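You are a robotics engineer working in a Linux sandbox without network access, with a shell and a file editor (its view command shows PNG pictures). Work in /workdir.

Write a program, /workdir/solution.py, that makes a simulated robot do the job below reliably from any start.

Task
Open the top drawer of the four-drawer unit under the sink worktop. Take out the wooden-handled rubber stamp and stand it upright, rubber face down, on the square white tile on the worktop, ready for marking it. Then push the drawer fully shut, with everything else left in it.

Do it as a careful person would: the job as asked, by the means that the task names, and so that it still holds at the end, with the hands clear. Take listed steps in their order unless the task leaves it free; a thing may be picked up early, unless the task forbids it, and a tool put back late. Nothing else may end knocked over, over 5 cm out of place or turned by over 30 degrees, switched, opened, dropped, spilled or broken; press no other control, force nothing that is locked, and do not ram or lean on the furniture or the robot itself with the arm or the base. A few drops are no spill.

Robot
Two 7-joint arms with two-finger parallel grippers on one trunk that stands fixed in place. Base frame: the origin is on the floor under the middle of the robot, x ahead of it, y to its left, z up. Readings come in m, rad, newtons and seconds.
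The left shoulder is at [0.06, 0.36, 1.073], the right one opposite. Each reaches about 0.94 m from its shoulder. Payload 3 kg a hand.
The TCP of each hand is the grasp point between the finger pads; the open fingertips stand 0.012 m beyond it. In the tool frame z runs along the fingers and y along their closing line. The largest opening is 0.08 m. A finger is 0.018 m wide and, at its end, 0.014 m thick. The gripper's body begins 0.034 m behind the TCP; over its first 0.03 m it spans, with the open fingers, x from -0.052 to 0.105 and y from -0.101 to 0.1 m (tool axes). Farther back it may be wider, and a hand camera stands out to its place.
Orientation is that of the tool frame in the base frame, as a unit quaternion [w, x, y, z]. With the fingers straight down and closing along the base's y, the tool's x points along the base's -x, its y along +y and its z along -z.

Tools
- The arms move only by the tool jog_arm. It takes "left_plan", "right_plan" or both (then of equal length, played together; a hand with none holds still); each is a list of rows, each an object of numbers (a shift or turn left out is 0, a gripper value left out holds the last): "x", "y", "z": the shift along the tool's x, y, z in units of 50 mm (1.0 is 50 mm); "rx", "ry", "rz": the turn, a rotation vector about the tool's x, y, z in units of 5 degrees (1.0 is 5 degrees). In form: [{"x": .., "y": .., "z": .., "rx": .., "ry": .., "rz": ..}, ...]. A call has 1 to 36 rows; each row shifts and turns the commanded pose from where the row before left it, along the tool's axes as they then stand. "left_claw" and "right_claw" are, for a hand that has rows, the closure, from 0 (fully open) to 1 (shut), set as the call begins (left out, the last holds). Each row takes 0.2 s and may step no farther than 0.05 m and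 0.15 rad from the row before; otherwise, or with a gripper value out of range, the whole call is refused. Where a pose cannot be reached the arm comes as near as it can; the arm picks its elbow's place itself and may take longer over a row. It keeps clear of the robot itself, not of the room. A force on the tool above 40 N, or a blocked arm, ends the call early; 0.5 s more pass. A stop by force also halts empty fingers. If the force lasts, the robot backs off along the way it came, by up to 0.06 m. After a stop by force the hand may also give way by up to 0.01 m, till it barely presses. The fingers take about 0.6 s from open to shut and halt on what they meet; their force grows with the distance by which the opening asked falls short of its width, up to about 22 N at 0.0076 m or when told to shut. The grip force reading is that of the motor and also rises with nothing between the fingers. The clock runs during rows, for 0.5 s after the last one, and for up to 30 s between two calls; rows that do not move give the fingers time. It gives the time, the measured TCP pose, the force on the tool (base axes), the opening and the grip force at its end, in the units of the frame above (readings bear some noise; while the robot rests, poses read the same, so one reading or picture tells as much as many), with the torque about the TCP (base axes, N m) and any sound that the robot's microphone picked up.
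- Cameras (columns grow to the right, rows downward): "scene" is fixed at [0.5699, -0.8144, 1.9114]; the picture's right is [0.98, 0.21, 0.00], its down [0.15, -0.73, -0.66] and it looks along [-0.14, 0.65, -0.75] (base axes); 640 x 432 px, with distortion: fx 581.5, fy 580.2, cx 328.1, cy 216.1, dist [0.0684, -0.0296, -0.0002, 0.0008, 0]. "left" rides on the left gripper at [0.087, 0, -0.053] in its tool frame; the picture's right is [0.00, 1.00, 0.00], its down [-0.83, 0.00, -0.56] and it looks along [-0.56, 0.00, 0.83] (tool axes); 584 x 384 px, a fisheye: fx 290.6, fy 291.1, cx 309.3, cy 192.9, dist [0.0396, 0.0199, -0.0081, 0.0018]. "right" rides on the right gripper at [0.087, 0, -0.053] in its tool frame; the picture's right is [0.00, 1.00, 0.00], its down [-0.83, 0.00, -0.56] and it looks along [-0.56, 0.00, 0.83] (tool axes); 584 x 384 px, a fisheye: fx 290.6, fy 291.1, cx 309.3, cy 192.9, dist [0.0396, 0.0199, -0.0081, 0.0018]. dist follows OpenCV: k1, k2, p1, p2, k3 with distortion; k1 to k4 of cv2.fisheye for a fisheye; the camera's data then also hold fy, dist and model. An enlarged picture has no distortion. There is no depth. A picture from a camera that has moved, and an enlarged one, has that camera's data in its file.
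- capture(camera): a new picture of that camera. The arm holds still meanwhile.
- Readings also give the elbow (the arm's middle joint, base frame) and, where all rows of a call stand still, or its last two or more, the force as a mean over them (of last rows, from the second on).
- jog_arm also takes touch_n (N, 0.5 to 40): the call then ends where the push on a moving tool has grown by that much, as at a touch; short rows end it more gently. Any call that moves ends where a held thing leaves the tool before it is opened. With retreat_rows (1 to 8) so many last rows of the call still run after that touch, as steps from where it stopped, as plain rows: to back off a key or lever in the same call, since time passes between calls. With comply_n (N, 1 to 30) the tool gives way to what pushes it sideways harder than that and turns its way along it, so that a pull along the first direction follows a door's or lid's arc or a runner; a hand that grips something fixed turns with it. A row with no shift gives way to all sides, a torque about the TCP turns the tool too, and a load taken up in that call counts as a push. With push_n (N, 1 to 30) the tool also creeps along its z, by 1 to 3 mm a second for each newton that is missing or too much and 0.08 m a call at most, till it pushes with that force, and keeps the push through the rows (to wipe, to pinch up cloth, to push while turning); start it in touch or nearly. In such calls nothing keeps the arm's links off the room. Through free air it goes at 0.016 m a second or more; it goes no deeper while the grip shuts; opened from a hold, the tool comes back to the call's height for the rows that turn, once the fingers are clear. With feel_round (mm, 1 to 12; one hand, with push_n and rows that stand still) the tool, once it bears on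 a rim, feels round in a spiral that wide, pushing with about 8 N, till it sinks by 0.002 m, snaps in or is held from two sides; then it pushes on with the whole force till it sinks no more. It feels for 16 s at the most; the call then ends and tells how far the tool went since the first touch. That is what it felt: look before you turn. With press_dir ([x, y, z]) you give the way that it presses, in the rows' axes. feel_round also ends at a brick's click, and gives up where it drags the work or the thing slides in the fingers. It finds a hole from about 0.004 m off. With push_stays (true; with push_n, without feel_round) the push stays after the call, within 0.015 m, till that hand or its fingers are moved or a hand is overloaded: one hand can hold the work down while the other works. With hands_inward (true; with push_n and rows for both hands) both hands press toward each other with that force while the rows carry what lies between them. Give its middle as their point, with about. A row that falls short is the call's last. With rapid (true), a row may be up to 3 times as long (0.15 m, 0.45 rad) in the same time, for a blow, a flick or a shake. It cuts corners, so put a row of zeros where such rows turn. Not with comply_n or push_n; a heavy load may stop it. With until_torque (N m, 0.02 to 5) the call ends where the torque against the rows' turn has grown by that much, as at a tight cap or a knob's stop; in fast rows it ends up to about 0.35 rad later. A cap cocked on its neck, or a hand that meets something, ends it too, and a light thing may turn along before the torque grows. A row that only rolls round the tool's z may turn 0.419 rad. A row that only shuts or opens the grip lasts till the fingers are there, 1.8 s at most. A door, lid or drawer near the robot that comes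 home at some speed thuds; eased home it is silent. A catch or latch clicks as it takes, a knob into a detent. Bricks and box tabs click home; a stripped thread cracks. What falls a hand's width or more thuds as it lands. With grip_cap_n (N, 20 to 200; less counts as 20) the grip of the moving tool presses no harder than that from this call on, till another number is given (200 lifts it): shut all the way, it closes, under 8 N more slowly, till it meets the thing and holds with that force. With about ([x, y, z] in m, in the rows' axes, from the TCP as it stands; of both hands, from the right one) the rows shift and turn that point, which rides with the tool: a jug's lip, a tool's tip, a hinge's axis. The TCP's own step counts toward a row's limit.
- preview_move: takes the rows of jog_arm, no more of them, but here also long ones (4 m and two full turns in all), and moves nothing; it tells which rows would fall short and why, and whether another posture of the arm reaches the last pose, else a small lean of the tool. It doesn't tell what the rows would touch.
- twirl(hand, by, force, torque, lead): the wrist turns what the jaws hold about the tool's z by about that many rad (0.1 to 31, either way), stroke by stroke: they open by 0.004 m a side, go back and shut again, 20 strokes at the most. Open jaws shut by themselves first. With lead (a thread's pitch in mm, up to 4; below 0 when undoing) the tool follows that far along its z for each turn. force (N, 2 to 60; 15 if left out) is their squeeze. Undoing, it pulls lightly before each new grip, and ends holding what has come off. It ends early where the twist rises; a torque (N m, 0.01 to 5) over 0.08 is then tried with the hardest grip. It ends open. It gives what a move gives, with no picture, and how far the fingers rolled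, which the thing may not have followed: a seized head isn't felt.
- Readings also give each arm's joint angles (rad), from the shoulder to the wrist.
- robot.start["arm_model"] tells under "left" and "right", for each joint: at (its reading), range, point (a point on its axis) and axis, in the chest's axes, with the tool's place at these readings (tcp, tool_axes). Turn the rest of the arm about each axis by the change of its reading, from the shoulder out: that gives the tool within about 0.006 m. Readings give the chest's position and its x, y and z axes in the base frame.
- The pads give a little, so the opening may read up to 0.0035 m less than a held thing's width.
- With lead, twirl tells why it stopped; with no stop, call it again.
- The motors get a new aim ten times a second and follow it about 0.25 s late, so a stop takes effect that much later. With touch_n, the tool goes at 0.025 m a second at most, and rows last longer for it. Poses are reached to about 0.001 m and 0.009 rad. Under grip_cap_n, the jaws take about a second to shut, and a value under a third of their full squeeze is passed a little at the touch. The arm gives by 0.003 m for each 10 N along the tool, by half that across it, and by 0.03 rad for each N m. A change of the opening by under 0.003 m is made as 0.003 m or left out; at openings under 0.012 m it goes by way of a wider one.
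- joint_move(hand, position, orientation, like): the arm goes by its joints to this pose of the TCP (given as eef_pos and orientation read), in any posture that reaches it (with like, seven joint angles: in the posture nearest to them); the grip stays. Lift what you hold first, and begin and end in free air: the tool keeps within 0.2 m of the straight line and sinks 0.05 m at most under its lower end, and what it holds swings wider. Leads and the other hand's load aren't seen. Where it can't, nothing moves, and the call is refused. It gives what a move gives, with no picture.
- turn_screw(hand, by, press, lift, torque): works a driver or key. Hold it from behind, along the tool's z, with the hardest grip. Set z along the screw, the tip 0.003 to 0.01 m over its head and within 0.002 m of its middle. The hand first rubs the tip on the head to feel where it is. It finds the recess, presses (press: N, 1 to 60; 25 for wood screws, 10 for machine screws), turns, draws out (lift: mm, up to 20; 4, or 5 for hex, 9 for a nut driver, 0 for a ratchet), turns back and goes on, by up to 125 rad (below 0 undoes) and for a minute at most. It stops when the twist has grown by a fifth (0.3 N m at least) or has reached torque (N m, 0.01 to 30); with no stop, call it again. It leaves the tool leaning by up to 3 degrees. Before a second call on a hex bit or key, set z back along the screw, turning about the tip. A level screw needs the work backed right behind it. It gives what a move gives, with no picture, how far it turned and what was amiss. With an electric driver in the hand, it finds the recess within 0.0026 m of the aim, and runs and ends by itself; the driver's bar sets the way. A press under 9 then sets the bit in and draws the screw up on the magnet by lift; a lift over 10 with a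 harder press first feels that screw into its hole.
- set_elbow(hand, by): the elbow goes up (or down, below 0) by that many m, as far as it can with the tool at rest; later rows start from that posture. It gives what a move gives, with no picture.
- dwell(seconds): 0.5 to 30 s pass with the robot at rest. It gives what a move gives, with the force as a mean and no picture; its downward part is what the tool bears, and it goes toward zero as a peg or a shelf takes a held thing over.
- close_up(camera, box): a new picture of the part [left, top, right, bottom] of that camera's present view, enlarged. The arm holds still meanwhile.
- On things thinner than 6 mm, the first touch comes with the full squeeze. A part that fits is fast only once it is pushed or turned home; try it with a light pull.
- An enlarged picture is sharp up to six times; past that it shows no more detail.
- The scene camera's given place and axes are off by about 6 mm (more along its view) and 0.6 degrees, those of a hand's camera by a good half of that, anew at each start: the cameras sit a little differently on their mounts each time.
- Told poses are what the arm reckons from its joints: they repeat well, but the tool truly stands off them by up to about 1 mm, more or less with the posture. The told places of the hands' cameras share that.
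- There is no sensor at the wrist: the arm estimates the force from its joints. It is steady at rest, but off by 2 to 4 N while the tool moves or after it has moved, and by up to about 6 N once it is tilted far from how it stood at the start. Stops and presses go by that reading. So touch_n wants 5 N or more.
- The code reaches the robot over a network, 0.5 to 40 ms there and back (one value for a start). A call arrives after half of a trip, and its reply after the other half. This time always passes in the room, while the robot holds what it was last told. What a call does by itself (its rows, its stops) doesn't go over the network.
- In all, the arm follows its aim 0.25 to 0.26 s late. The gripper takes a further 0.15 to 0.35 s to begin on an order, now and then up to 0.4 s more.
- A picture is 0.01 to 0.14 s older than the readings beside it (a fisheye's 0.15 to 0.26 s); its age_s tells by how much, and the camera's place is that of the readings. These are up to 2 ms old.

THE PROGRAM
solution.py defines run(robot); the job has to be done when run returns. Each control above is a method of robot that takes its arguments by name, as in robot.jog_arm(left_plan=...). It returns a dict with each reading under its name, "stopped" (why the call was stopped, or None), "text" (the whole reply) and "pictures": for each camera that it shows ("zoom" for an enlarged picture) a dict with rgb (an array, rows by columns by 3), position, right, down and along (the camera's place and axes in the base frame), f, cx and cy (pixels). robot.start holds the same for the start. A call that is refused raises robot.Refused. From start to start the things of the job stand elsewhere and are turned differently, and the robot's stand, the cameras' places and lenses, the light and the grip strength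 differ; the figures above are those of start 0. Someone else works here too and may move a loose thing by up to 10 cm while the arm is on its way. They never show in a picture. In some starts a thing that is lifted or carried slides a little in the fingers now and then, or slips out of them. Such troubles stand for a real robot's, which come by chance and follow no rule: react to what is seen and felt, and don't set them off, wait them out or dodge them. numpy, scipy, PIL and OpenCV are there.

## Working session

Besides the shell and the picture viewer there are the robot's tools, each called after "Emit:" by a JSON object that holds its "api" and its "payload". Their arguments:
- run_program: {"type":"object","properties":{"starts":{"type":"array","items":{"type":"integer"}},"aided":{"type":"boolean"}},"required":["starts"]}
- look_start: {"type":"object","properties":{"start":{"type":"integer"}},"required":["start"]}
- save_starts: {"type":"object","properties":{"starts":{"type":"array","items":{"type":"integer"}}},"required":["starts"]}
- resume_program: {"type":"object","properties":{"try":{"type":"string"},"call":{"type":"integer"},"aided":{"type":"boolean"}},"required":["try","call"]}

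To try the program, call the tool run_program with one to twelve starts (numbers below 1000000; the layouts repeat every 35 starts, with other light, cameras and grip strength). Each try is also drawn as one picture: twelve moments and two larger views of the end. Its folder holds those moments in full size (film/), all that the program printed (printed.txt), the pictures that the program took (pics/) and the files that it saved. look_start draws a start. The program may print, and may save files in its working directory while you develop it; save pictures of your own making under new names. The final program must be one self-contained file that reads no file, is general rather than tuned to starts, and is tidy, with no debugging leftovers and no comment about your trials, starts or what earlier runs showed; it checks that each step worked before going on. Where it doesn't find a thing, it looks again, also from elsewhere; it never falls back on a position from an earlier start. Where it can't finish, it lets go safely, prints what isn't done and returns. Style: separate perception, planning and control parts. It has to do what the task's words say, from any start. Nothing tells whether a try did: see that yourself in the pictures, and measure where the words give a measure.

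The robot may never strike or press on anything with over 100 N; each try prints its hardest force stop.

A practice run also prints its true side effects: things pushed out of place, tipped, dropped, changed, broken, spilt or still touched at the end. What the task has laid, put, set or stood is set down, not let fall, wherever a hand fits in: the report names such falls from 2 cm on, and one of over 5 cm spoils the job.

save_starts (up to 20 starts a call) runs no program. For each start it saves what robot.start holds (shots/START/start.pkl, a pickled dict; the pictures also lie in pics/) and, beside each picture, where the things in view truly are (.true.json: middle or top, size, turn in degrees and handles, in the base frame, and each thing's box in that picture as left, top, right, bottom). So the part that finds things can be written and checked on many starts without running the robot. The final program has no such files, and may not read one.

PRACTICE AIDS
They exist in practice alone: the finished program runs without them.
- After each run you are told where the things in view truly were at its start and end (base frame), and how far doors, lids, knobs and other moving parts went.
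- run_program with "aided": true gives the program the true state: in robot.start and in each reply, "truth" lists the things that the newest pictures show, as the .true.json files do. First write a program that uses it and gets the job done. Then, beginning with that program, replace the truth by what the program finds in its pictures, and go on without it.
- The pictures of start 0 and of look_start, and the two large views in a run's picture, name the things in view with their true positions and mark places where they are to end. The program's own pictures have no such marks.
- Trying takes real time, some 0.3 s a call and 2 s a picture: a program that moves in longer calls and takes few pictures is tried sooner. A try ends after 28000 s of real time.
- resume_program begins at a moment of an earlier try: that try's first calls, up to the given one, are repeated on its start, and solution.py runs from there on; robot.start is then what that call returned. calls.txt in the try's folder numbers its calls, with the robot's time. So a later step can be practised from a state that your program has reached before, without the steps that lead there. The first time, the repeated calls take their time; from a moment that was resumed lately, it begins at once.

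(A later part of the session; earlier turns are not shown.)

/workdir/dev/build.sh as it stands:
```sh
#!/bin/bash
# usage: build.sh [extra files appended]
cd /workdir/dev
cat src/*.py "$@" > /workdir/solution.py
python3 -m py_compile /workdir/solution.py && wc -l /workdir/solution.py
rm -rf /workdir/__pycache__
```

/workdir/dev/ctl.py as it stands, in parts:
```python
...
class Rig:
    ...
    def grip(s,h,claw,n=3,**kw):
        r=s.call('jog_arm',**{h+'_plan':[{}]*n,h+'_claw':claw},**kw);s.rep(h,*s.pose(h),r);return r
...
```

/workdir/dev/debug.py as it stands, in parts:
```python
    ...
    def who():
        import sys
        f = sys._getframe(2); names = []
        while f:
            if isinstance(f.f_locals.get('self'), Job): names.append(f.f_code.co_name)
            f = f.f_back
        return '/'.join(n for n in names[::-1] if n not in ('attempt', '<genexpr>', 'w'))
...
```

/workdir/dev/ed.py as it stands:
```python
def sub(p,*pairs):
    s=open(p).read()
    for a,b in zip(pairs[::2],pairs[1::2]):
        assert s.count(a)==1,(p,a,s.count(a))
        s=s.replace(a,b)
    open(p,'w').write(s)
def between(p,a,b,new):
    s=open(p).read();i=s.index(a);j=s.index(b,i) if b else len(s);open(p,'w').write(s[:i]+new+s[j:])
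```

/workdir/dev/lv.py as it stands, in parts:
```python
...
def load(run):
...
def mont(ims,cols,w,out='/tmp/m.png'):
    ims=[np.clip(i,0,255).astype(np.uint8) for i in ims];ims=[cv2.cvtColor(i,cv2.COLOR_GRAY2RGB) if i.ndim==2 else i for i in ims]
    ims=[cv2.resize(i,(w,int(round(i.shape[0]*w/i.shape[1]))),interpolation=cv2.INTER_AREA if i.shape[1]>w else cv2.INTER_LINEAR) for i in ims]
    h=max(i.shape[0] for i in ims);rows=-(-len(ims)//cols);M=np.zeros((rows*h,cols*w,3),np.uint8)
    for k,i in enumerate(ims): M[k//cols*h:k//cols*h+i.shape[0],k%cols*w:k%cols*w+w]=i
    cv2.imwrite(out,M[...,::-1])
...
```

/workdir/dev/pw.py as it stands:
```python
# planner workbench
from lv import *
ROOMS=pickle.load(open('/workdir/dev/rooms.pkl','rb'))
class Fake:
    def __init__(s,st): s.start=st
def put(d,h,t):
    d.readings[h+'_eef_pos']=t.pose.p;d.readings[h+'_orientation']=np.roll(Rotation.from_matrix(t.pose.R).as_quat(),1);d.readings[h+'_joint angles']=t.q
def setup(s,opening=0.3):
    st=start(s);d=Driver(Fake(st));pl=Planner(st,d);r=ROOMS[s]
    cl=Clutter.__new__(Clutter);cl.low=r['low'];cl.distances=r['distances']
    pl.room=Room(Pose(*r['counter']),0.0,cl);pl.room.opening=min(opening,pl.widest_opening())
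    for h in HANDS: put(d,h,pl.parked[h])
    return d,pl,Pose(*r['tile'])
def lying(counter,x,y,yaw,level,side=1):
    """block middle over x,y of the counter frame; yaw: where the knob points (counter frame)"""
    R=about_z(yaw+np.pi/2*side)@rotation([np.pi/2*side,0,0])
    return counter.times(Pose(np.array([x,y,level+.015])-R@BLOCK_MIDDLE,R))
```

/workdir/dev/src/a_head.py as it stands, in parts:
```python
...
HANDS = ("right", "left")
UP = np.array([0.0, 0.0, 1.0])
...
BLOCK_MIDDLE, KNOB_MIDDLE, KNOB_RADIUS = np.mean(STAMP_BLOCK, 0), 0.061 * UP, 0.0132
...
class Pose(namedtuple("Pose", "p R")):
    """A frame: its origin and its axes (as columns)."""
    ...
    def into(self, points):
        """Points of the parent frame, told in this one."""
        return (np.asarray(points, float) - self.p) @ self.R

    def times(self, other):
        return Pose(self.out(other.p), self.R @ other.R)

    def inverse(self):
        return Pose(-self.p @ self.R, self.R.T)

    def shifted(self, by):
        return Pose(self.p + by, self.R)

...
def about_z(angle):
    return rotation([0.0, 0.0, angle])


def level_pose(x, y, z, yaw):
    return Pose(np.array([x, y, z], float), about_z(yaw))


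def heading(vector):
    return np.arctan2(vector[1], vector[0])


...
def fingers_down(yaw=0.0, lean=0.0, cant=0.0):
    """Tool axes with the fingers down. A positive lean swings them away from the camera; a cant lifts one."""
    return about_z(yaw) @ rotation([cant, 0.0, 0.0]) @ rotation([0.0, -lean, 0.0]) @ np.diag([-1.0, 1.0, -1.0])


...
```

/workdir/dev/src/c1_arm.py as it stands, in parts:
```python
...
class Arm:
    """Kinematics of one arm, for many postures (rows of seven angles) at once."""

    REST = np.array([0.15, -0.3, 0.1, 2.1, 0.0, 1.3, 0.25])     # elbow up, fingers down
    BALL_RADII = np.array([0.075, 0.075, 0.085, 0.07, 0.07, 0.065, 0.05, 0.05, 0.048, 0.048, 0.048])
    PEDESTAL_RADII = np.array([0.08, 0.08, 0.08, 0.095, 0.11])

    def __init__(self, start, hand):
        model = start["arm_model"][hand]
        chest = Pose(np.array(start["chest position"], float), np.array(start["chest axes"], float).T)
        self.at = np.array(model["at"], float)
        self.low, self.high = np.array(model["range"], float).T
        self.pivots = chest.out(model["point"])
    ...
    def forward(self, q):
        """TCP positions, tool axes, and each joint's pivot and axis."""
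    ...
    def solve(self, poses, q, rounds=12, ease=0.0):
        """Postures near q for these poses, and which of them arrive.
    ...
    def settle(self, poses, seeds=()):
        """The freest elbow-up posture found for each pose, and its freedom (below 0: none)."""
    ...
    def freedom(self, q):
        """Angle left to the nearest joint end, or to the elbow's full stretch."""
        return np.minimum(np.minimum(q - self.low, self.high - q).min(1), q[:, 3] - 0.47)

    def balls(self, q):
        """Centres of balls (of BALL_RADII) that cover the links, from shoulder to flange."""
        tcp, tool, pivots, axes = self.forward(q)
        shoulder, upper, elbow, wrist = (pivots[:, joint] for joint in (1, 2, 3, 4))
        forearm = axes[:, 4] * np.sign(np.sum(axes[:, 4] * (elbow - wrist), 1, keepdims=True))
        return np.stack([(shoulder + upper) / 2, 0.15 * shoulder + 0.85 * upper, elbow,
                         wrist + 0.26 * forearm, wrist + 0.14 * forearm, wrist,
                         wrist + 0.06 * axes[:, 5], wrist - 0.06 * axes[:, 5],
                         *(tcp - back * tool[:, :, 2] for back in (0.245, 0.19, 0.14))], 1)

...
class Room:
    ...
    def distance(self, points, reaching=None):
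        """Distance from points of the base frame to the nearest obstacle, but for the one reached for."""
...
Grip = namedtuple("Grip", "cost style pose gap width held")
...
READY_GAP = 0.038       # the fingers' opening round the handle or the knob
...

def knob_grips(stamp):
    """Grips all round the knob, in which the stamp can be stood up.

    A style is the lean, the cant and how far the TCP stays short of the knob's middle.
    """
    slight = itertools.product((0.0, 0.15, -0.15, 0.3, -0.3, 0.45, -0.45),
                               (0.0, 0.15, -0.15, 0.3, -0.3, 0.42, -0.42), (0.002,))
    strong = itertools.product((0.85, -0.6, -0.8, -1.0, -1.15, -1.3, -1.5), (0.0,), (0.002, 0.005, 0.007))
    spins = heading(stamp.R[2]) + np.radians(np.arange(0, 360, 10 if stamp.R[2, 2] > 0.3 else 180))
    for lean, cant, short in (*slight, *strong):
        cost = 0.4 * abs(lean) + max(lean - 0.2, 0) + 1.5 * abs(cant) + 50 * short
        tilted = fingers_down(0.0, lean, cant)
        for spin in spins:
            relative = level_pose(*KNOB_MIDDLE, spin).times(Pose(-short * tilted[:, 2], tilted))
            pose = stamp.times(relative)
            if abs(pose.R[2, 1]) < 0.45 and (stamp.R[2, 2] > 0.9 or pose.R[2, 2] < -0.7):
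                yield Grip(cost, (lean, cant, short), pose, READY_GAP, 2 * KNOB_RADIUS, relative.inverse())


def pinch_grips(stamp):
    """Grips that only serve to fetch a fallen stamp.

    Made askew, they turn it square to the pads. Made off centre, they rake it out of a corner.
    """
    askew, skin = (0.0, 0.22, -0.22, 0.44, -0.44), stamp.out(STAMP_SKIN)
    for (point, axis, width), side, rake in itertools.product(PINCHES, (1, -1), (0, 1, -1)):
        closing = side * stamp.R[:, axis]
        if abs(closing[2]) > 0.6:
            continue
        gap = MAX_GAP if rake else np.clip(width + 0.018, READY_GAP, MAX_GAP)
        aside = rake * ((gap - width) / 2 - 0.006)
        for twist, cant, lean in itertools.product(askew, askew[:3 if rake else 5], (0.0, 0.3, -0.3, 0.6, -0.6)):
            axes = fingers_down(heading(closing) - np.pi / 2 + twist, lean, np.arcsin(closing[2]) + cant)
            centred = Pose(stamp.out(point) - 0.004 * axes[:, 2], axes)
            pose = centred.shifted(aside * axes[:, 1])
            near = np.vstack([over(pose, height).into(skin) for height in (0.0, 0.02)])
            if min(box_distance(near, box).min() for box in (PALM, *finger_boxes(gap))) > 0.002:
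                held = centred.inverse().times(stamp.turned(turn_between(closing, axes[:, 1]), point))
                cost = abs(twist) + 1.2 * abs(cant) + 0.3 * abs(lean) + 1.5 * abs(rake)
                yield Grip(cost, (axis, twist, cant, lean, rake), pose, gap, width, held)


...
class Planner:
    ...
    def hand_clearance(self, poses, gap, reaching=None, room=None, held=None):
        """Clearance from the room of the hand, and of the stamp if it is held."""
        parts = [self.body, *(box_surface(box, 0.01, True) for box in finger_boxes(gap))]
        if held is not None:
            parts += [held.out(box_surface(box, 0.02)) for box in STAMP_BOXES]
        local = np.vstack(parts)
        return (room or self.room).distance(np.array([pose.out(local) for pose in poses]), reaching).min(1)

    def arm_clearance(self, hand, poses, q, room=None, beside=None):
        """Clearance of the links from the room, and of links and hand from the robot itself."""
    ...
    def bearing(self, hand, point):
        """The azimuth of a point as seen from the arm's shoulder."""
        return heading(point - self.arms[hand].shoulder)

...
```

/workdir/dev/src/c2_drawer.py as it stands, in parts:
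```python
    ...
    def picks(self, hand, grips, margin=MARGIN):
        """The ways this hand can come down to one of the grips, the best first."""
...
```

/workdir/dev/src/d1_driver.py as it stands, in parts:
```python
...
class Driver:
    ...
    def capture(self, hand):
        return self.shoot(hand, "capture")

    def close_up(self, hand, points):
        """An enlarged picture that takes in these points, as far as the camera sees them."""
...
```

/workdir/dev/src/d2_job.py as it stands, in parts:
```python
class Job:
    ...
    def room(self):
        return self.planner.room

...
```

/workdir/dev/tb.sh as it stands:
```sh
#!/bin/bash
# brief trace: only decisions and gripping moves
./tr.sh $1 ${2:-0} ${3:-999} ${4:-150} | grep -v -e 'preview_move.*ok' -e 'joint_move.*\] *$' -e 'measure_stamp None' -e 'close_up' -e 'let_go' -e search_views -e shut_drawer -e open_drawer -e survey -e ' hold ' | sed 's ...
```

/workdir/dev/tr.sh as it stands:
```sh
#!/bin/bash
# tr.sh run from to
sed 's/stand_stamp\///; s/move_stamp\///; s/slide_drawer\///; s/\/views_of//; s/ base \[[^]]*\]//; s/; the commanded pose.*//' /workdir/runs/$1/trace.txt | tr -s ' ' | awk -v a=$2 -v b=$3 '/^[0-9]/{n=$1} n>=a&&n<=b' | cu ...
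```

```bash
cd /workdir/dev && cat > t51.py <<'EOF'
from pw import *
import sys
for s,h in ((34,'left'),(16,'right'),(6,'left'),(6,'right')):
    d,pl,tile=setup(s);c=pl.room.counter;arm=pl.arms[h]
    b=pl.bearing(h,tile.p)
    print('layout',s,h,'bearing',np.degrees(b),'hd',np.linalg.norm((tile.p-arm.shoulder)[:2]))
    for lean,cant in ((.45,0),(.6,0),(.7,0),(.85,0),(.6,.3),(.6,-.3),(-.6,0),(-.8,0),(-.6,.3),(-.6,-.3),(-.8,.3),(-.8,-.3),(-1,0),(-1,.3),(-1,-.3),(-1.15,0)):
        az=b+np.radians(np.arange(-60,61,10));out=[]
        base=fingers_down(0,lean,cant);own=heading(base[:,2])
        poses=[Pose(tile.p+KNOB_MIDDLE-0.002*(about_z(a-own)@base)[:,2],about_z(a-own)@base) for a in az]
        q,f=arm.settle(poses)
        hr=pl.hand_clearance(poses,READY_GAP,'stamp');ar=pl.arm_clearance(h,poses,q)
        q2,ok=arm.solve([p.shifted(.1*UP) for p in poses],q,16,.5);f2=np.where(ok,arm.freedom(q2),-1)
        print((lean,cant),' '.join('   .    ' if x<0 else '%2d/%2d/%2d'%(min(x,y)*100 if y>0 else -1,min(a*1000,99),min(bb*1000,99)) for x,y,a,bb in zip(f,f2,hr,ar)))
print(arm.low,arm.high)
EOF
python3 t51.py
```

```text
layout 34 left bearing -17.72184433260933 hd 0.9060786303513518
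(0.45, 0)    .        .        .        .        .        .        .        .        .        .        .        .        .    
(0.6, 0)    .        .        .        .        .     -1/-10/19 -1/-10/14 -1/-10/13    .        .        .        .        .    
(0.7, 0)    .        .        .     -1/ 3/25  2/-6/14 23/-10/ 6 27/-10/ 3 23/-10/ 3  2/-9/ 4 -1/-9/ 8    .        .        .    
(0.85, 0)    .        .     -1/11/27 27/-2/10 42/-10/-3 49/-10/-10 51/-10/-10 50/-10/-14 43/-10/-11 28/-10/-5 -1/-3/ 0    .        .    
(0.6, 0.3)    .        .        .        .     -1/ 6/18  4/ 4/11 13/ 5/ 7  3/-7/ 6 -1/-10/ 8    .        .        .        .    
(0.6, -0.3)    .        .        .        .     -1/-10/18  4/-9/10 14/-5/ 6  4/-7/ 5 -1/12/ 7    .        .        .        .    
(-0.6, 0)    .        .        .        .        .     -1/40/21 -1/42/16 -1/41/14    .        .        .        .        .    
(-0.8, 0)    .        .        .     -1/17/17 18/24/ 9 42/29/ 2 44/28/-2 41/30/-2 33/28/ 0 14/32/ 1    .        .        .    
(-0.6, 0.3)    .        .        .        .     -1/40/19  4/37/12 13/37/ 8  3/31/ 6 -1/18/ 8    .        .        .        .    
(-0.6, -0.3)    .        .        .        .     -1/ 6/17 -1/ 7/17 11/15/13  0/34/10 -1/38/ 9    .        .        .        .    
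(-0.8, 0.3)    .        .        .     24/35/13 42/32/ 2 48/28/-5 50/24/-8 47/24/-6 39/ 9/-2 24/-1/-1 -1/-9/ 2    .        .    
(-0.8, -0.3)    .        .     -1/-4/28 23/-4/13 16/-4/ 0 13/ 1/ 4 40/ 6/ 0 45/23/-1 38/27/ 0 24/30/ 0 -1/33/ 2    .        .    
(-1, 0)    .        .     20/ 7/20 15/ 1/ 4 24/ 7/-3 53/13/-5 53/15/-3 51/15/-1 48/ 7/-3 41/ 3/-5 21/ 2/-3    .        .    
(-1, 0.3)    .        .     -1/26/19 17/23/ 0 44/18/-7 56/15/-9 55/11/-6 51/ 5/-4 48/-5/-4 43/-10/-5 25/-10/-4    .        .    
(-1, -0.3)    .        .     24/-10/18 42/-10/ 3 41/-10/-8 20/-10/-15 50/ 2/ 0 49/11/-4 48/15/-4 42/12/-5 25/16/-4    .        .    
(-1.15, 0)    .        .     34/-3/16 40/-8/ 1 32/ 0/-8 47/ 1/-3 39/ 7/-12 41/ 2/-20 46/-5/-20 45/-9/-12 34/-9/-8    .        .    
layout 16 right bearing 19.736049353102008 hd 0.9247799097709989
(0.45, 0)    .        .        .        .        .        .        .        .        .        .        .        .        .    
(0.6, 0)    .        .        .        .        .        .        .        .        .        .        .        .        .    
(0.7, 0)    .        .        .        .        .        .        .        .        .        .        .        .        .    
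(0.85, 0)    .        .        .        .     -1/ 0/-22 19/ 1/-22 24/-9/-13 20/-10/ 5 -1/-10/20    .        .        .        .    
(0.6, 0.3)    .        .        .        .        .        .        .        .        .        .        .        .        .    
(0.6, -0.3)    .        .        .        .        .        .        .        .        .        .        .        .        .    
(-0.6, 0)    .        .        .        .        .        .        .        .        .        .        .        .        .    
(-0.8, 0)    .        .        .        .        .     -1/39/-11  5/37/-4 -1/39/ 9 -1/38/31    .        .        .        .    
(-0.6, 0.3)    .        .        .        .        .        .        .        .        .        .        .        .        .    
(-0.6, -0.3)    .        .        .        .        .        .        .        .        .        .        .        .        .    
(-0.8, 0.3)    .        .        .        .     -1/42/-20 15/39/-20 19/35/-13  0/33/ 0 -1/30/18    .        .        .        .    
(-0.8, -0.3)    .        .        .        .     -1/22/-20 17/34/-20 22/37/-12 18/35/ 3 -1/33/26    .        .        .        .    
(-1, 0)    .        .        .      8/36/-39 28/32/-33 33/30/-29 36/28/-30 35/29/-22 12/28/-1 -1/28/26    .        .        .    
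(-1, 0.3)    .        .        .     14/34/-41 29/32/-31 32/21/-22 33/17/-22  6/13/-29 27/13/-3 13/16/23    .        .        .    
(-1, -0.3)    .        .        .     14/ 9/-41 29/20/-32 34/31/-27 38/28/-35 38/24/-28 35/25/-4  4/30/27    .        .        .    
(-1.15, 0)    .        .        .     23/30/-39 28/26/-13 26/21/ 2 28/17/-14 32/17/-26 18/16/-14 23/19/18    .        .        .    
layout 6 left bearing -19.442344901423915 hd 0.8712047947967325
(0.45, 0)    .        .        .     -1/ 4/67 -1/16/69  3/32/68 12/31/67  3/30/65 -1/29/63 -1/34/58    .        .        .    
(0.6, 0)    .     -1/-5/63  7/-1/72 35/ 9/69 47/22/55 53/27/46 54/19/43 52/17/45 46/17/46 35/22/54  8/39/59 -1/43/45    .    
(0.7, 0)    .     -1/-5/72 36/ 1/73 52/11/54 61/26/37 66/20/27 67/12/26 65/11/18 60/10/21 51/17/30 36/34/46 -1/34/54    .    
(0.85, 0)    .     31/-4/72 53/ 4/50 66/16/30 75/17/14 76/12/ 0 70/ 3/-10 76/ 3/-11 76/ 2/ 1 68/13/ 6 55/17/22 31/17/44    .    
(0.6, 0.3)    .     -1/-5/70 29/ 0/73 47/ 8/59 56/12/44 62/19/35 63/29/32 61/35/28 55/21/29 46/15/38 28/18/53 -1/20/52    .    
(0.6, -0.3)    .     -1/ 8/70 29/25/72 46/25/60 56/20/44 62/16/34 63/17/30 61/31/31 56/43/33 47/43/42 30/37/57 -1/31/53    .    
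(-0.6, 0)    .     -1/-5/57 -1/-1/61  3/ 9/72 24/22/57 44/39/48 53/48/44 52/39/42 46/33/45 35/30/52  7/32/59 -1/31/44    .    
(-0.8, 0)    .     20/-5/67 14/ 3/56  2/14/34 31/30/18 56/47/ 6 74/53/ 0 73/53/-1 68/52/ 1 60/52/ 9 47/53/26 23/40/50    .    
(-0.6, 0.3)    .     -1/ 8/70 22/25/77 42/24/61 57/18/48 62/19/38 63/26/33 61/30/28 55/36/30 46/43/38 28/37/53 -1/31/51    .    
(-0.6, -0.3)    .     -1/-5/68 27/ 0/67 32/ 8/62 17/12/48  7/19/30 28/29/25 48/40/25 54/44/28 45/44/37 28/44/52 -1/44/51    .    
(-0.8, 0.3)    .     -1/ 3/64 14/20/52 37/33/33 62/32/13 74/36/ 0 71/43/-8 76/43/-9 71/43/-4 63/43/ 2 51/37/19 29/29/44    .    
(-0.8, -0.3)    .     29/-4/70 50/ 5/49 46/13/26 30/22/10 27/32/ 0 53/43/-5 74/43/-5 70/43/-2 63/43/ 3 51/43/19 29/40/44    .    
(-1, 0) -1/-8/42 42/-2/51 38/ 7/27 30/21/ 5 40/38/-14 59/47/-21 56/46/-15 68/47/-6 72/46/-6 70/47/-8 61/47/-1 43/36/24 -1/30/40
(-1, 0.3) -1/-8/38 11/ 2/48  8/19/24 34/35/ 2 54/35/-18 50/35/-29 46/35/-23 64/35/-1 72/35/-5 70/31/-9 62/21/-4 45/18/21 -1/19/39
(-1, -0.3) -1/-10/38 45/-1/47 62/10/24 69/18/ 2 58/23/-10 39/35/-23 56/35/-8 68/35/ 0 72/35/-4 70/35/-9 62/35/-4 45/35/21 -1/30/39
(-1.15, 0) 18/-8/24 51/ 0/33 59/10/13 57/26/-2 53/37/-8 43/37/ 5 23/36/-48 61/37/19 69/36/ 4 71/37/-10 66/35/-14 51/32/11 18/26/37
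layout 6 right bearing 27.62071574983266 hd 0.9275176143318578
(0.45, 0)    .        .        .        .        .        .        .        .        .        .        .        .        .    
(0.6, 0)    .        .        .        .        .        .        .        .        .        .        .        .        .    
(0.7, 0)    .        .        .        .        .        .        .        .        .        .        .        .        .    
(0.85, 0)    .        .        .        .     -1/ 8/28  9/17/44 17/17/44 10/17/46 -1/12/30    .        .        .        .    
(0.6, 0.3)    .        .        .        .        .        .        .        .        .        .        .        .        .    
(0.6, -0.3)    .        .        .        .        .        .        .        .        .        .        .        .        .    
(-0.6, 0)    .        .        .        .        .        .        .        .        .        .        .        .        .    
(-0.8, 0)    .        .        .        .        .     -1/53/44 -1/42/37 -1/37/29    .        .        .        .        .    
(-0.6, 0.3)    .        .        .        .        .        .        .        .        .        .        .        .        .    
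(-0.6, -0.3)    .        .        .        .        .        .        .        .        .        .        .        .        .    
(-0.8, 0.3)    .        .        .        .     -1/43/33  1/41/42 11/30/29 -1/26/20    .        .        .        .        .    
(-0.8, -0.3)    .        .        .        .     -1/43/31  4/43/45 14/42/40  6/36/36 -1/27/30    .        .        .        .    
(-1, 0)    .        .        .     -1/47/31 24/46/49 30/47/36 32/40/26 31/30/23  8/35/21 -1/38/-3    .        .        .    
(-1, 0.3)    .        .        .      3/35/36 24/34/46 28/22/33 30/20/19  4/19/39 23/20/33  1/25/-2    .        .        .    
(-1, -0.3)    .        .        .      3/35/36 25/35/45 30/35/35 34/35/30 34/32/31 31/25/30  1/32/-2    .        .        .    
(-1.15, 0)    .        .        .     18/37/26 24/36/36 23/37/21 25/32/ 6 29/27/ 8 15/30/31 18/33/ 1    .        .        .    
[-2.8623 -1.7279 -2.8623  0.1047 -2.8623 -0.576  -3.6477] [2.8623 1.7279 2.8623 3.0369 2.8623 3.1241 2.0769]
```

```bash
cd /workdir/dev && python3 - <<'EOF'
from pw import *
ims=[]
for s,run in ((34,'021_start34'),(16,'021_start16'),(6,'021_start6')):
    L=load(run);V=[v for v in L['views'] if v.who.startswith('survey')][2:8]
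    ims.append(V[1].rgb)
    d,pl,tile=setup(s);D=pl.room.clutter.distances;H=(D<=0).sum(2)
    im=cv2.applyColorMap(np.clip(H*12,0,255).astype(np.uint8),cv2.COLORMAP_VIRIDIS)[...,::-1].copy()
    t=((pl.room.counter.into(tile.p)-pl.room.clutter.low)/.01).round().astype(int);im[t[0],t[1]]=(255,0,0)
    ims.append(cv2.resize(im[15:84,15:75][::-1,::-1],None,fx=6,fy=6,interpolation=cv2.INTER_NEAREST))
mont(ims[::2]+ims[1::2],3,330)
EOF
```

```text
(no output)
```

View /tmp/m.png

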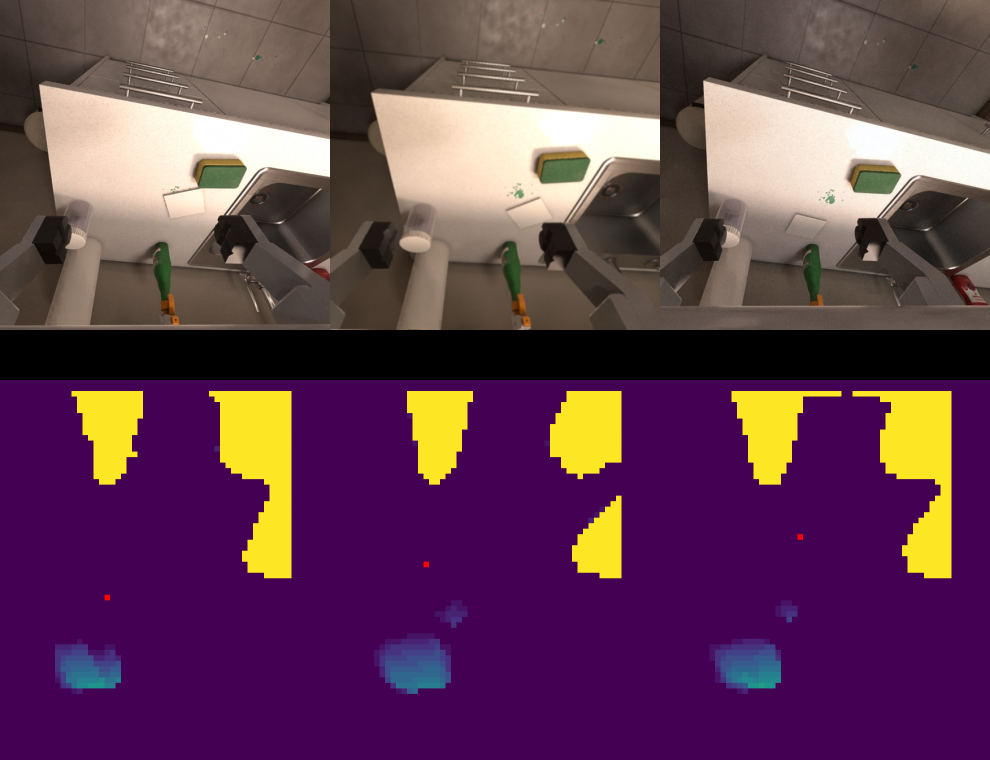

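```bash
cd /workdir/dev && grep -h "pick " /workdir/runs/015_start16/trace.txt /workdir/runs/015_start17/trace.txt /workdir/runs/014_start6/trace.txt /workdir/runs/015_start14/trace.txt; ./tb.sh 021_start6 0 999 200 | tail -32; ls /workdir/runs/021_start6 /workdir/runs/021_start6/film; cat /workdir/runs/021_start6/printed.txt | head; grep -i -A6 sponge /workdir/shots/6/*scene*.true.json | head -30
```

```text
    pick right (0.0, 0.0) 0.05 room 23.3
    pick right (-1.2, 0.0) 0.48 room 28.4
    pick left (-0.6, 0.0) 0.38 room 14.7
    pick left (-0.6, 0.0) 0.24 room 21.0
    pick left (-0.45, 0.0) 1.28 room 5.2
99 175  r take_stamp [-0.084 0.063 0.798] g0.0378 F [ 1.9 -0.2 1.2] 
100 177  r take_stamp [-0.084 0.063 0.797] g0.0192 F [ 1.9 -0.2 1.1] 
101 181  r take_stamp/lead [-0.086 0.064 1.032] g0.0192 F [ 0.6 1.2 -0.5] 
 check_held same [0.912 0.977 8.916]
105 189  r deliver/carry/lead [ 0.063 -0.024 1.009] g0.0192 F [-0.1 1. 0.7] 
 check_held same [ 0.937 0.709 54.628]
108 193  r set_down [ 0.063 -0.023 0.958] g0.0192 F [ 0.7 0.9 -0.3] 
109 198  r set_down [ 0.062 -0.023 0.939] g0.0192 F [0.8 0.4 2.3]  20 (right hand): touch
 spot_stamp [ 0.037 -0.032 0.926] yaw -134.5 up -0.04 0.95 
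 measure_stamp [ 0.037 -0.032 0.926] yaw -135.7 up -0.04 [0.748 0.748 0.753]
 find_tile None 0.38
 find_tile [0.354 0.055 0.917] yaw 84.2 up 1.00 1.2022538
 pick right (-1.15, 0.0, 0.007) 2.02 room 4.5
133 255  r take_stamp [ 0.082 -0.078 0.999] g0.0800 F [-0.5 0.4 0.4] 
 check_stamp [ 0.037 -0.032 0.926] yaw -135.7 up -0.04 [0.961 0.001 0.001]
136 258  r take_stamp [ 0.082 -0.078 0.999] g0.0381 F [-0.4 0.4 0.1] 
137 259  r take_stamp [ 0.081 -0.078 0.964] g0.0381 F [-0.4 0.5 0.6] 
138 262  r take_stamp [ 0.082 -0.077 0.93 ] g0.0381 F [ 0.4 0.5 -0.7] 
139 263  r take_stamp [ 0.082 -0.077 0.93 ] g0.0257 F [ 0. 0.1 -1. ] 
140 265  r take_stamp/lead [ 0.082 -0.078 1.032] g0.0257 F [ 1.9 2. -1.5] 
 check_held same [0.48 0.327 5.503]
144 272  r deliver/carry/lead [0.348 0.053 1.051] g0.0257 F [-0.5 0.1 1.4] 
 check_held same [0.473 0.333 5.49 ]
 find_tile None 0.38
148 278  r deliver/follow_tile/lead [ 0.059 -0.019 1.089] g0.0257 F [-0.1 -1.1 1.1] 
 check_held same [0.467 0.333 5.49 ]
 find_tile [0.353 0.056 0.917] yaw 82.2 up 1.00 1.1771193
151 283  r deliver/follow_tile/lead [0.349 0.053 1.054] g0.0257 F [-0.8 1.9 2.6] 
152 286  r set_down [0.349 0.053 1.001] g0.0257 F [-0.8 -0.7 1.8] 
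153 290  r set_down [0.35 0.055 0.99 ] g0.0257 F [-0.1 -0.8 1.7]  16 (right hand): the arm was blocked
154 291  r set_down [0.35 0.057 0.993] g0.0257 F [ 0.2 -1.2 1.2]  6 (right hand): the arm was blocked
cpu 54 {'right': array([ 0.001, 0.001, -0.006, 0. , 0.001, 0.001]), 'left': array([-0.004, -0.002, 0.005, 0.004, 0.004, 0.003])}
/workdir/runs/021_start6:
calls.txt
film
film.png
log.pkl
pics
printed.txt
solution.py
trace.txt

/workdir/runs/021_start6/film:
00_0s.png
01_19s.png
02_38s.png
03_56s.png
04_74s.png
05_92s.png
06_117s.png
07_141s.png
08_182s.png
09_220s.png
10_263s.png
11_296s.png
Setback: the stamp is not in the fingers.
Setback: the right arm finds no way back.
Setback: the right arm finds no way back.
Setback: the right arm finds no way back.
Setback: the right arm finds no way back.
Setback: the right arm finds no way back.
Setback: the right arm finds no way back.
Setback: the right arm finds no way back.
Not done: stand the stamp on the tile; shut the drawer; see that the stamp still stands on the tile.
Setback: the right arm finds no way back.grep: /workdir/shots/6/*scene*.true.json: No such file or directory
```

```bash
cd /workdir/dev && python3 - <<'EOF'
from lv import *
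a=cv2.imread('/workdir/runs/021_start6/film/11_296s.png')[...,::-1];print(a.shape)
b=cv2.imread('/workdir/runs/021_start6/film.png')[...,::-1];print(b.shape)
mont([b[b.shape[0]*55//100:]],1,1300)
EOF
tail -5 /workdir/runs/021_start6/calls.txt | cut -c1-300
```

```text
(400, 640, 3)
(1000, 1280, 3)
154 291.2 s jog_arm
155 292.7 s jog_arm
156 294.2 s jog_arm
157 294.9 s jog_arm
158 296.0 s jog_arm
```

View /tmp/m.png

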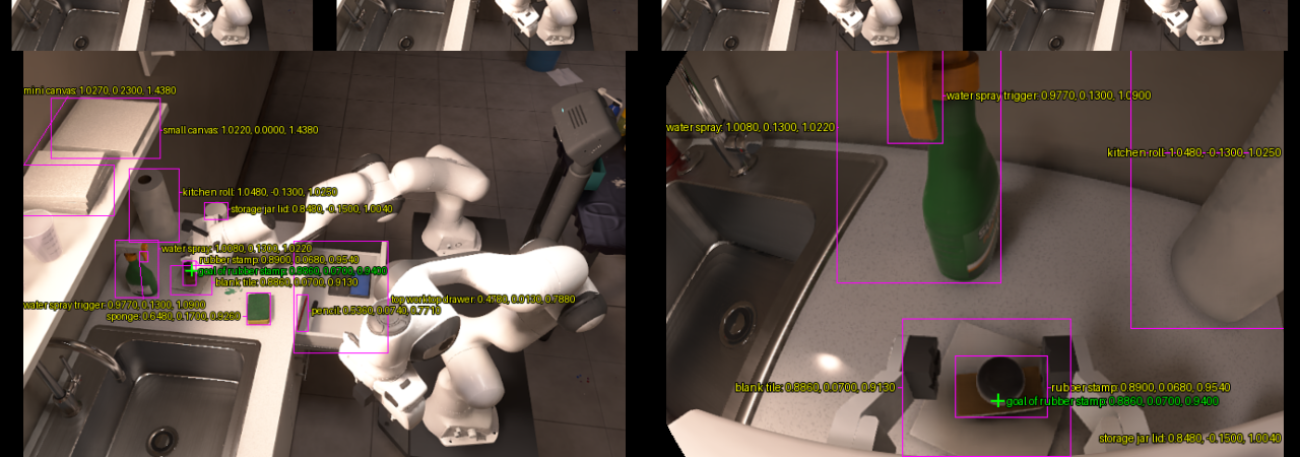

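```bash
cd /workdir/dev && cp /workdir/solution.py /tmp/sol_dbg.py && cat > /workdir/solution.py <<'EOF'
import pickle
def run(robot):
    s=robot.start
    print({k:v for k,v in s.items() if 'right' in k})
    for k in ('scene','left'):
        robot.capture(camera=k)
    robot.close_up(camera='scene',box=[150,100,450,330])
EOF
```

```text
(no output)
```

Emit:
{"api": "resume_program", "payload": {"try": "021_start6", "call": 153}}

```text
start 6: the program ran to its end; ended at 290 s after 3 calls; force stops 0; side effects: marker was pushed out of place; stamp is still touched; picture: runs/022_start6/film.png
truly, at the start (base frame, m): top worktop drawer middle [0.776, 0.013, 0.788], slid to 0.0 (shut 0.0, open 0.475); blank tile middle [0.886, 0.07, 0.913], turned -97.0 degrees; sponge middle [0.648, 0.17, 0.926]; storage jar lid middle [0.848, -0.15, 1.004], turned -90.0 degrees; storage jar middle [0.848, -0.15, 0.96], turned -90.0 degrees; water spray trigger middle [0.977, 0.13, 1.09], turned to -0.0 degrees (shut 0.0, open 20.0); water spray middle [1.008, 0.13, 1.022], turned 0.0 degrees
truly, at the end (base frame, m): top worktop drawer middle [0.478, 0.013, 0.788], slid to 0.2984 (shut 0.0, open 0.475); rubber stamp middle [0.886, 0.07, 0.965], turned -75.0 degrees; blank tile middle [0.886, 0.07, 0.913], turned -97.0 degrees; water spray middle [1.008, 0.13, 1.022], turned 0.0 degrees; water spray trigger middle [0.977, 0.13, 1.09], turned to -0.0 degrees (shut 0.0, open 20.0); storage jar lid middle [0.848, -0.15, 1.004], turned -90.0 degrees; storage jar middle [0.848, -0.15, 0.96], turned -90.0 degrees; sponge middle [0.648, 0.17, 0.926]; kitchen roll middle [1.048, -0.13, 1.025], turned 180.0 degrees; second worktop drawer middle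 [0.776, 0.013, 0.643], slid to 0.0 (shut 0.0, open 0.475); masking tape middle [0.606, -0.076, 0.78], turned 180.0 degrees; blank tile middle [0.691, 0.103, 0.632], turned -86.0 degrees; pencil middle [0.536, 0.074, 0.771], turned -95.0 degrees; marker pen middle [0.502, 0.084, 0.775], turned -96.0 degrees; tap lever middle [1.078, 0.47, 0.982], turned to -0.0 degrees (shut 0.0, open 40.0)
truly, parts that move: top worktop drawer slides from 0 (shut) to 475 (open) mm: 0 at the start, 0 to 298.4 on the way, 298.4 at the end; water spray trigger turns from 0 (shut) to 20 (open) degrees: -0 at the start, -0 to -0 on the way, -0 at the end; second worktop drawer slides from 0 (shut) to 475 (open) mm: 0 at the start, 0 to 0 on the way, 0 at the end; third worktop drawer slides from 0 (shut) to 475 (open) mm: 0 at the start, 0 to 0 on the way, 0 at the end; tap lever turns from 0 (shut) to 40 (open) degrees: -0 at the start, -0 to -0 on the way, -0 at the end
{'right_eef_pos': [0.879, 0.0691, 0.9902], 'right_orientation': [-0.067, 0.829, 0.104, 0.545], 'right_force': [-0.1, -0.8, 1.7], 'right_wrist_torque': [-0.17, 0.45, 0.18], 'right_finger_gap': 0.0257, 'right_grip_force': 40.7, 'right_joint angles': [0.742, 1.253, -0.607, 0.887, -0.105, -0.014, -2.41], 'right_elbow': [0.329, -0.1769, 1.1079], "right joints allow a turn about the tool's z of": [5.236, -1.745], 'the right forearm leant on something, up to 29 N': '', 'stopped in row 16 (right hand)': 'the arm was blocked; the commanded pose is now the measured one'}
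```

```bash
cd /workdir/dev && ./build.sh debug.py && python3 - <<'EOF'
from pw import *
d,pl,tile=setup(6);c=pl.room.counter;arm=pl.arms['right']
q=np.array([[0.742, 1.253, -0.607, 0.887, -0.105, -0.014, -2.41]])
B=arm.balls(q)[0];L=c.into(B)
for b,l,r in zip(B,L,Arm.BALL_RADII): print(b,l,r,'room %.3f'%(pl.room.distance(b[None])[0]-r),'clutter %.3f'%(pl.room.clutter.distance(l[None])[0]-r))
tcp,tool,piv,ax=arm.forward(q);print(piv[0],ax[0],tcp)
print(c.p)
EOF
ls /workdir/runs/022_start6/pics
```

```text
1903 /workdir/solution.py
[ 0.1705 -0.2588  1.1224] [-0.3595 -0.2713  1.1224] 0.075 room 0.201 clutter 0.915
[ 0.248  -0.1878  1.1569] [-0.2819 -0.2005  1.1569] 0.075 room 0.211 clutter 0.915
[ 0.3287 -0.1778  1.1073] [-0.2012 -0.1907  1.1073] 0.085 room 0.154 clutter 0.905
[ 0.4536 -0.0974  1.1173] [-0.0761 -0.1106  1.1173] 0.07 room 0.151 clutter 0.205
[ 0.5601 -0.0717  1.0684] [ 0.0306 -0.0853  1.0684] 0.07 room 0.088 clutter 0.120
[ 0.6844 -0.0418  1.0114] [ 0.1549 -0.0557  1.0114] 0.065 room 0.036 clutter 0.077
[ 0.658  -0.0026  0.9744] [ 0.1286 -0.0164  0.9744] 0.05 room 0.014 clutter 0.054
[ 0.7108 -0.081   1.0483] [ 0.1812 -0.095   1.0483] 0.05 room 0.059 clutter 0.059
[0.6613 0.0132 1.0863] [ 0.132  -0.0006  1.0863] 0.048 room 0.073 clutter 0.073
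[0.7102 0.0255 1.0644] [0.1809 0.0116 1.0644] 0.048 room 0.075 clutter 0.075
[0.7547 0.0367 1.0445] [0.2254 0.0227 1.0445] 0.048 room 0.054 clutter 0.054
[[ 0.0599 -0.3601  1.073 ]
 [ 0.0599 -0.3601  1.073 ]
 [ 0.2812 -0.1574  1.1717]
 [ 0.3287 -0.1778  1.1073]
 [ 0.6844 -0.0418  1.0114]
 [ 0.6844 -0.0418  1.0114]
 [ 0.7903  0.0457  1.0286]] [[ 0.      0.      1.    ]
 [-0.6755  0.7374  0.    ]
 [ 0.7005  0.6416  0.3124]
 [-0.4234  0.726  -0.5419]
 [ 0.8878  0.2136 -0.4076]
 [-0.44    0.6536 -0.6158]
 [ 0.8896  0.2237 -0.3981]] [[0.8793 0.0681 0.9888]]
[0.5293 0.0134 0.    ]
186_scene.json
186_scene.png
187_left.json
187_left.png
188_zoom.json
188_zoom.png
```

```bash
cd /workdir/dev && cat ed.py && cat > /tmp/e.py <<'EOF'
from ed import *
sub('src/c1_arm.py',"BALL_RADII = np.array([0.075, 0.075, 0.085, 0.07, 0.07, 0.065, 0.05, 0.05, 0.048, 0.048, 0.048])",
 "BALL_RADII = np.array([0.075, 0.075, 0.085, 0.07, 0.07, 0.068, 0.052, 0.045, 0.048, 0.048, 0.048])")
sub('src/c1_arm.py',"wrist + 0.06 * axes[:, 5], wrist - 0.06 * axes[:, 5],","wrist + 0.088 * axes[:, 5], wrist + 0.09 * forearm + 0.075 * axes[:, 5],")
between('src/c1_arm.py',"def knob_grips(stamp):","def pinch_grips",'''def knob_grips(stamp):
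    """Grips all round the knob, in which the stamp can be stood up. A style is the lean and the cant."""
    upright = stamp.R[2, 2] > 0.9
    slight = itertools.product((0.0, 0.15, -0.15, 0.3, -0.3, 0.45, -0.45), (0.0, 0.15, -0.15, 0.3, -0.3, 0.42, -0.42))
    strong = itertools.product((0.6, 0.72, 0.85, -0.6, -0.72, -0.85, -1.0, -1.15, -1.3, -1.5), (0.0, 0.3, -0.3))
    spins = heading(stamp.R[2]) + np.radians(np.arange(0, 360, 10 if stamp.R[2, 2] > 0.3 else 180))
    for (lean, cant), short in itertools.product((*slight, *strong), (0.002,) if upright else (0.002, 0.005, 0.007)):
        cost = 0.4 * abs(lean) + max(lean - 0.2, 0) + 1.5 * abs(cant) + 50 * short
        tilted = fingers_down(0.0, lean, cant)
        for spin in spins:
            relative = level_pose(*KNOB_MIDDLE, spin).times(Pose(-short * tilted[:, 2], tilted))
            pose = stamp.times(relative)
            if abs(pose.R[2, 1]) < 0.45 and (upright or pose.R[2, 2] < -0.7):
                yield Grip(cost, (lean, cant), pose, READY_GAP, 2 * KNOB_RADIUS, relative.inverse())


''')
EOF
PYTHONPATH=. python3 /tmp/e.py; ./build.sh debug.py; cat > t50.py <<'EOF'
from pw import *
import sys
def cap(pl,h):
    cl=pl.room.clutter;F=cl.distances<=0
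    F[:20+27,:,int(round(h/.01)):]&=np.arange(90)[None,:,None]<30
    cl.distances=ndimage.distance_transform_edt(~F)*.01
for s in map(int,sys.argv[1:]):
  for h_ in (.2,.08,.05):
    d,pl,tile=setup(s);c=pl.room.counter;cap(pl,h_)
    for h in HANDS:
        P=pl.picks(h,list(knob_grips(level_pose(*tile.p,0.0))))
        best={}
        for p in P: best.setdefault(p.grip.style,[]).append(p.cost)
        if P: print(s,h_,h,len(P),' '.join('%s %.2f x%d'%(k,v[0],len(v)) for k,v in list(best.items())[:5]))
EOF
python3 t50.py 34 16 6 14
```

```text
def sub(p,*pairs):
    s=open(p).read()
    for a,b in zip(pairs[::2],pairs[1::2]):
        assert s.count(a)==1,(p,a,s.count(a))
        s=s.replace(a,b)
    open(p,'w').write(s)
def between(p,a,b,new):
    s=open(p).read();i=s.index(a);j=s.index(b,i) if b else len(s);open(p,'w').write(s[:i]+new+s[j:])
1900 /workdir/solution.py
34 0.2 left 2 (-0.45, 0.42) 2.49 x1 (-1.0, 0.0) 2.84 x1
34 0.08 left 40 (-0.85, 0.0) 1.39 x2 (-1.0, 0.0) 1.39 x4 (-0.72, 0.0) 1.44 x4 (-0.6, 0.3) 1.62 x4 (-0.72, 0.3) 1.67 x6
34 0.05 left 88 (-0.85, 0.0) 0.82 x5 (-0.72, 0.0) 0.87 x4 (-1.0, 0.0) 0.88 x6 (-0.72, 0.3) 1.09 x6 (-0.6, 0.3) 1.11 x4
16 0.2 right 7 (-1.15, 0.0) 1.98 x1 (-1.0, 0.3) 2.44 x1 (-1.3, 0.0) 2.46 x1 (-1.15, 0.3) 2.86 x1 (0.85, -0.3) 3.10 x1
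16 0.08 right 11 (-1.15, 0.0) 1.86 x1 (-0.85, 0.0) 1.88 x1 (-0.72, -0.3) 2.29 x1 (-1.0, 0.3) 2.32 x1 (-0.72, 0.3) 2.34 x1
16 0.05 right 27 (-1.15, 0.0) 1.47 x2 (-0.85, 0.0) 1.52 x3 (-0.72, 0.3) 1.79 x1 (-0.72, -0.3) 1.81 x2 (-1.0, 0.3) 1.91 x2
6 0.2 right 39 (-1.0, 0.0) 1.25 x4 (-0.85, 0.0) 1.68 x2 (-1.0, 0.3) 1.84 x5 (-0.85, 0.3) 1.86 x3 (-1.0, -0.3) 1.87 x5
6 0.2 left 311 (-0.6, 0.0) 0.62 x7 (-0.72, 0.0) 0.70 x7 (-0.45, 0.3) 0.76 x6 (-0.85, 0.0) 0.79 x6 (-0.6, 0.3) 0.85 x9
6 0.08 right 40 (-1.0, 0.0) 1.25 x4 (-0.85, 0.0) 1.48 x2 (-0.85, -0.3) 1.68 x3 (-0.85, 0.3) 1.76 x3 (-1.0, 0.3) 1.80 x5
6 0.08 left 329 (-0.6, 0.0) 0.35 x7 (-0.72, 0.0) 0.46 x7 (-0.85, 0.0) 0.55 x8 (-1.0, 0.0) 0.70 x6 (-0.45, 0.3) 0.73 x6
6 0.05 right 40 (-0.85, 0.0) 1.12 x2 (-1.0, 0.0) 1.25 x4 (-0.85, 0.3) 1.45 x3 (-0.85, -0.3) 1.54 x3 (0.85, 0.0) 1.78 x2
6 0.05 left 342 (-0.6, 0.0) 0.34 x7 (-0.72, 0.0) 0.39 x7 (-0.85, 0.0) 0.44 x8 (-1.0, 0.0) 0.50 x6 (-1.15, 0.0) 0.56 x7
14 0.2 right 164 (-0.6, 0.0) 0.92 x5 (-0.72, 0.0) 0.93 x6 (-0.85, 0.0) 0.96 x7 (0.72, 0.0) 1.01 x5 (-0.72, -0.3) 1.08 x7
14 0.2 left 464 (0.0, 0.3) 0.55 x9 (0.0, -0.3) 0.55 x7 (-0.3, 0.15) 0.57 x8 (-0.45, 0.0) 0.60 x8 (-0.3, 0.0) 0.60 x5
14 0.08 right 186 (-0.72, 0.0) 0.62 x6 (-0.6, 0.0) 0.68 x5 (-0.85, 0.0) 0.75 x8 (-0.6, -0.3) 0.79 x7 (0.72, 0.0) 0.91 x5
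14 0.08 left 550 (-0.45, 0.0) 0.28 x8 (-0.6, 0.0) 0.34 x11 (-0.72, 0.0) 0.39 x13 (-0.85, 0.0) 0.44 x13 (-0.3, 0.15) 0.48 x8
14 0.05 right 225 (-0.72, 0.0) 0.39 x6 (-0.85, 0.0) 0.47 x8 (-0.6, 0.0) 0.68 x5 (-1.0, 0.0) 0.76 x11 (-1.15, 0.0) 0.79 x9
14 0.05 left 648 (-0.45, 0.0) 0.28 x8 (-0.6, 0.0) 0.34 x11 (-0.72, 0.0) 0.39 x13 (-0.85, 0.0) 0.44 x14 (-0.3, 0.15) 0.48 x8
```

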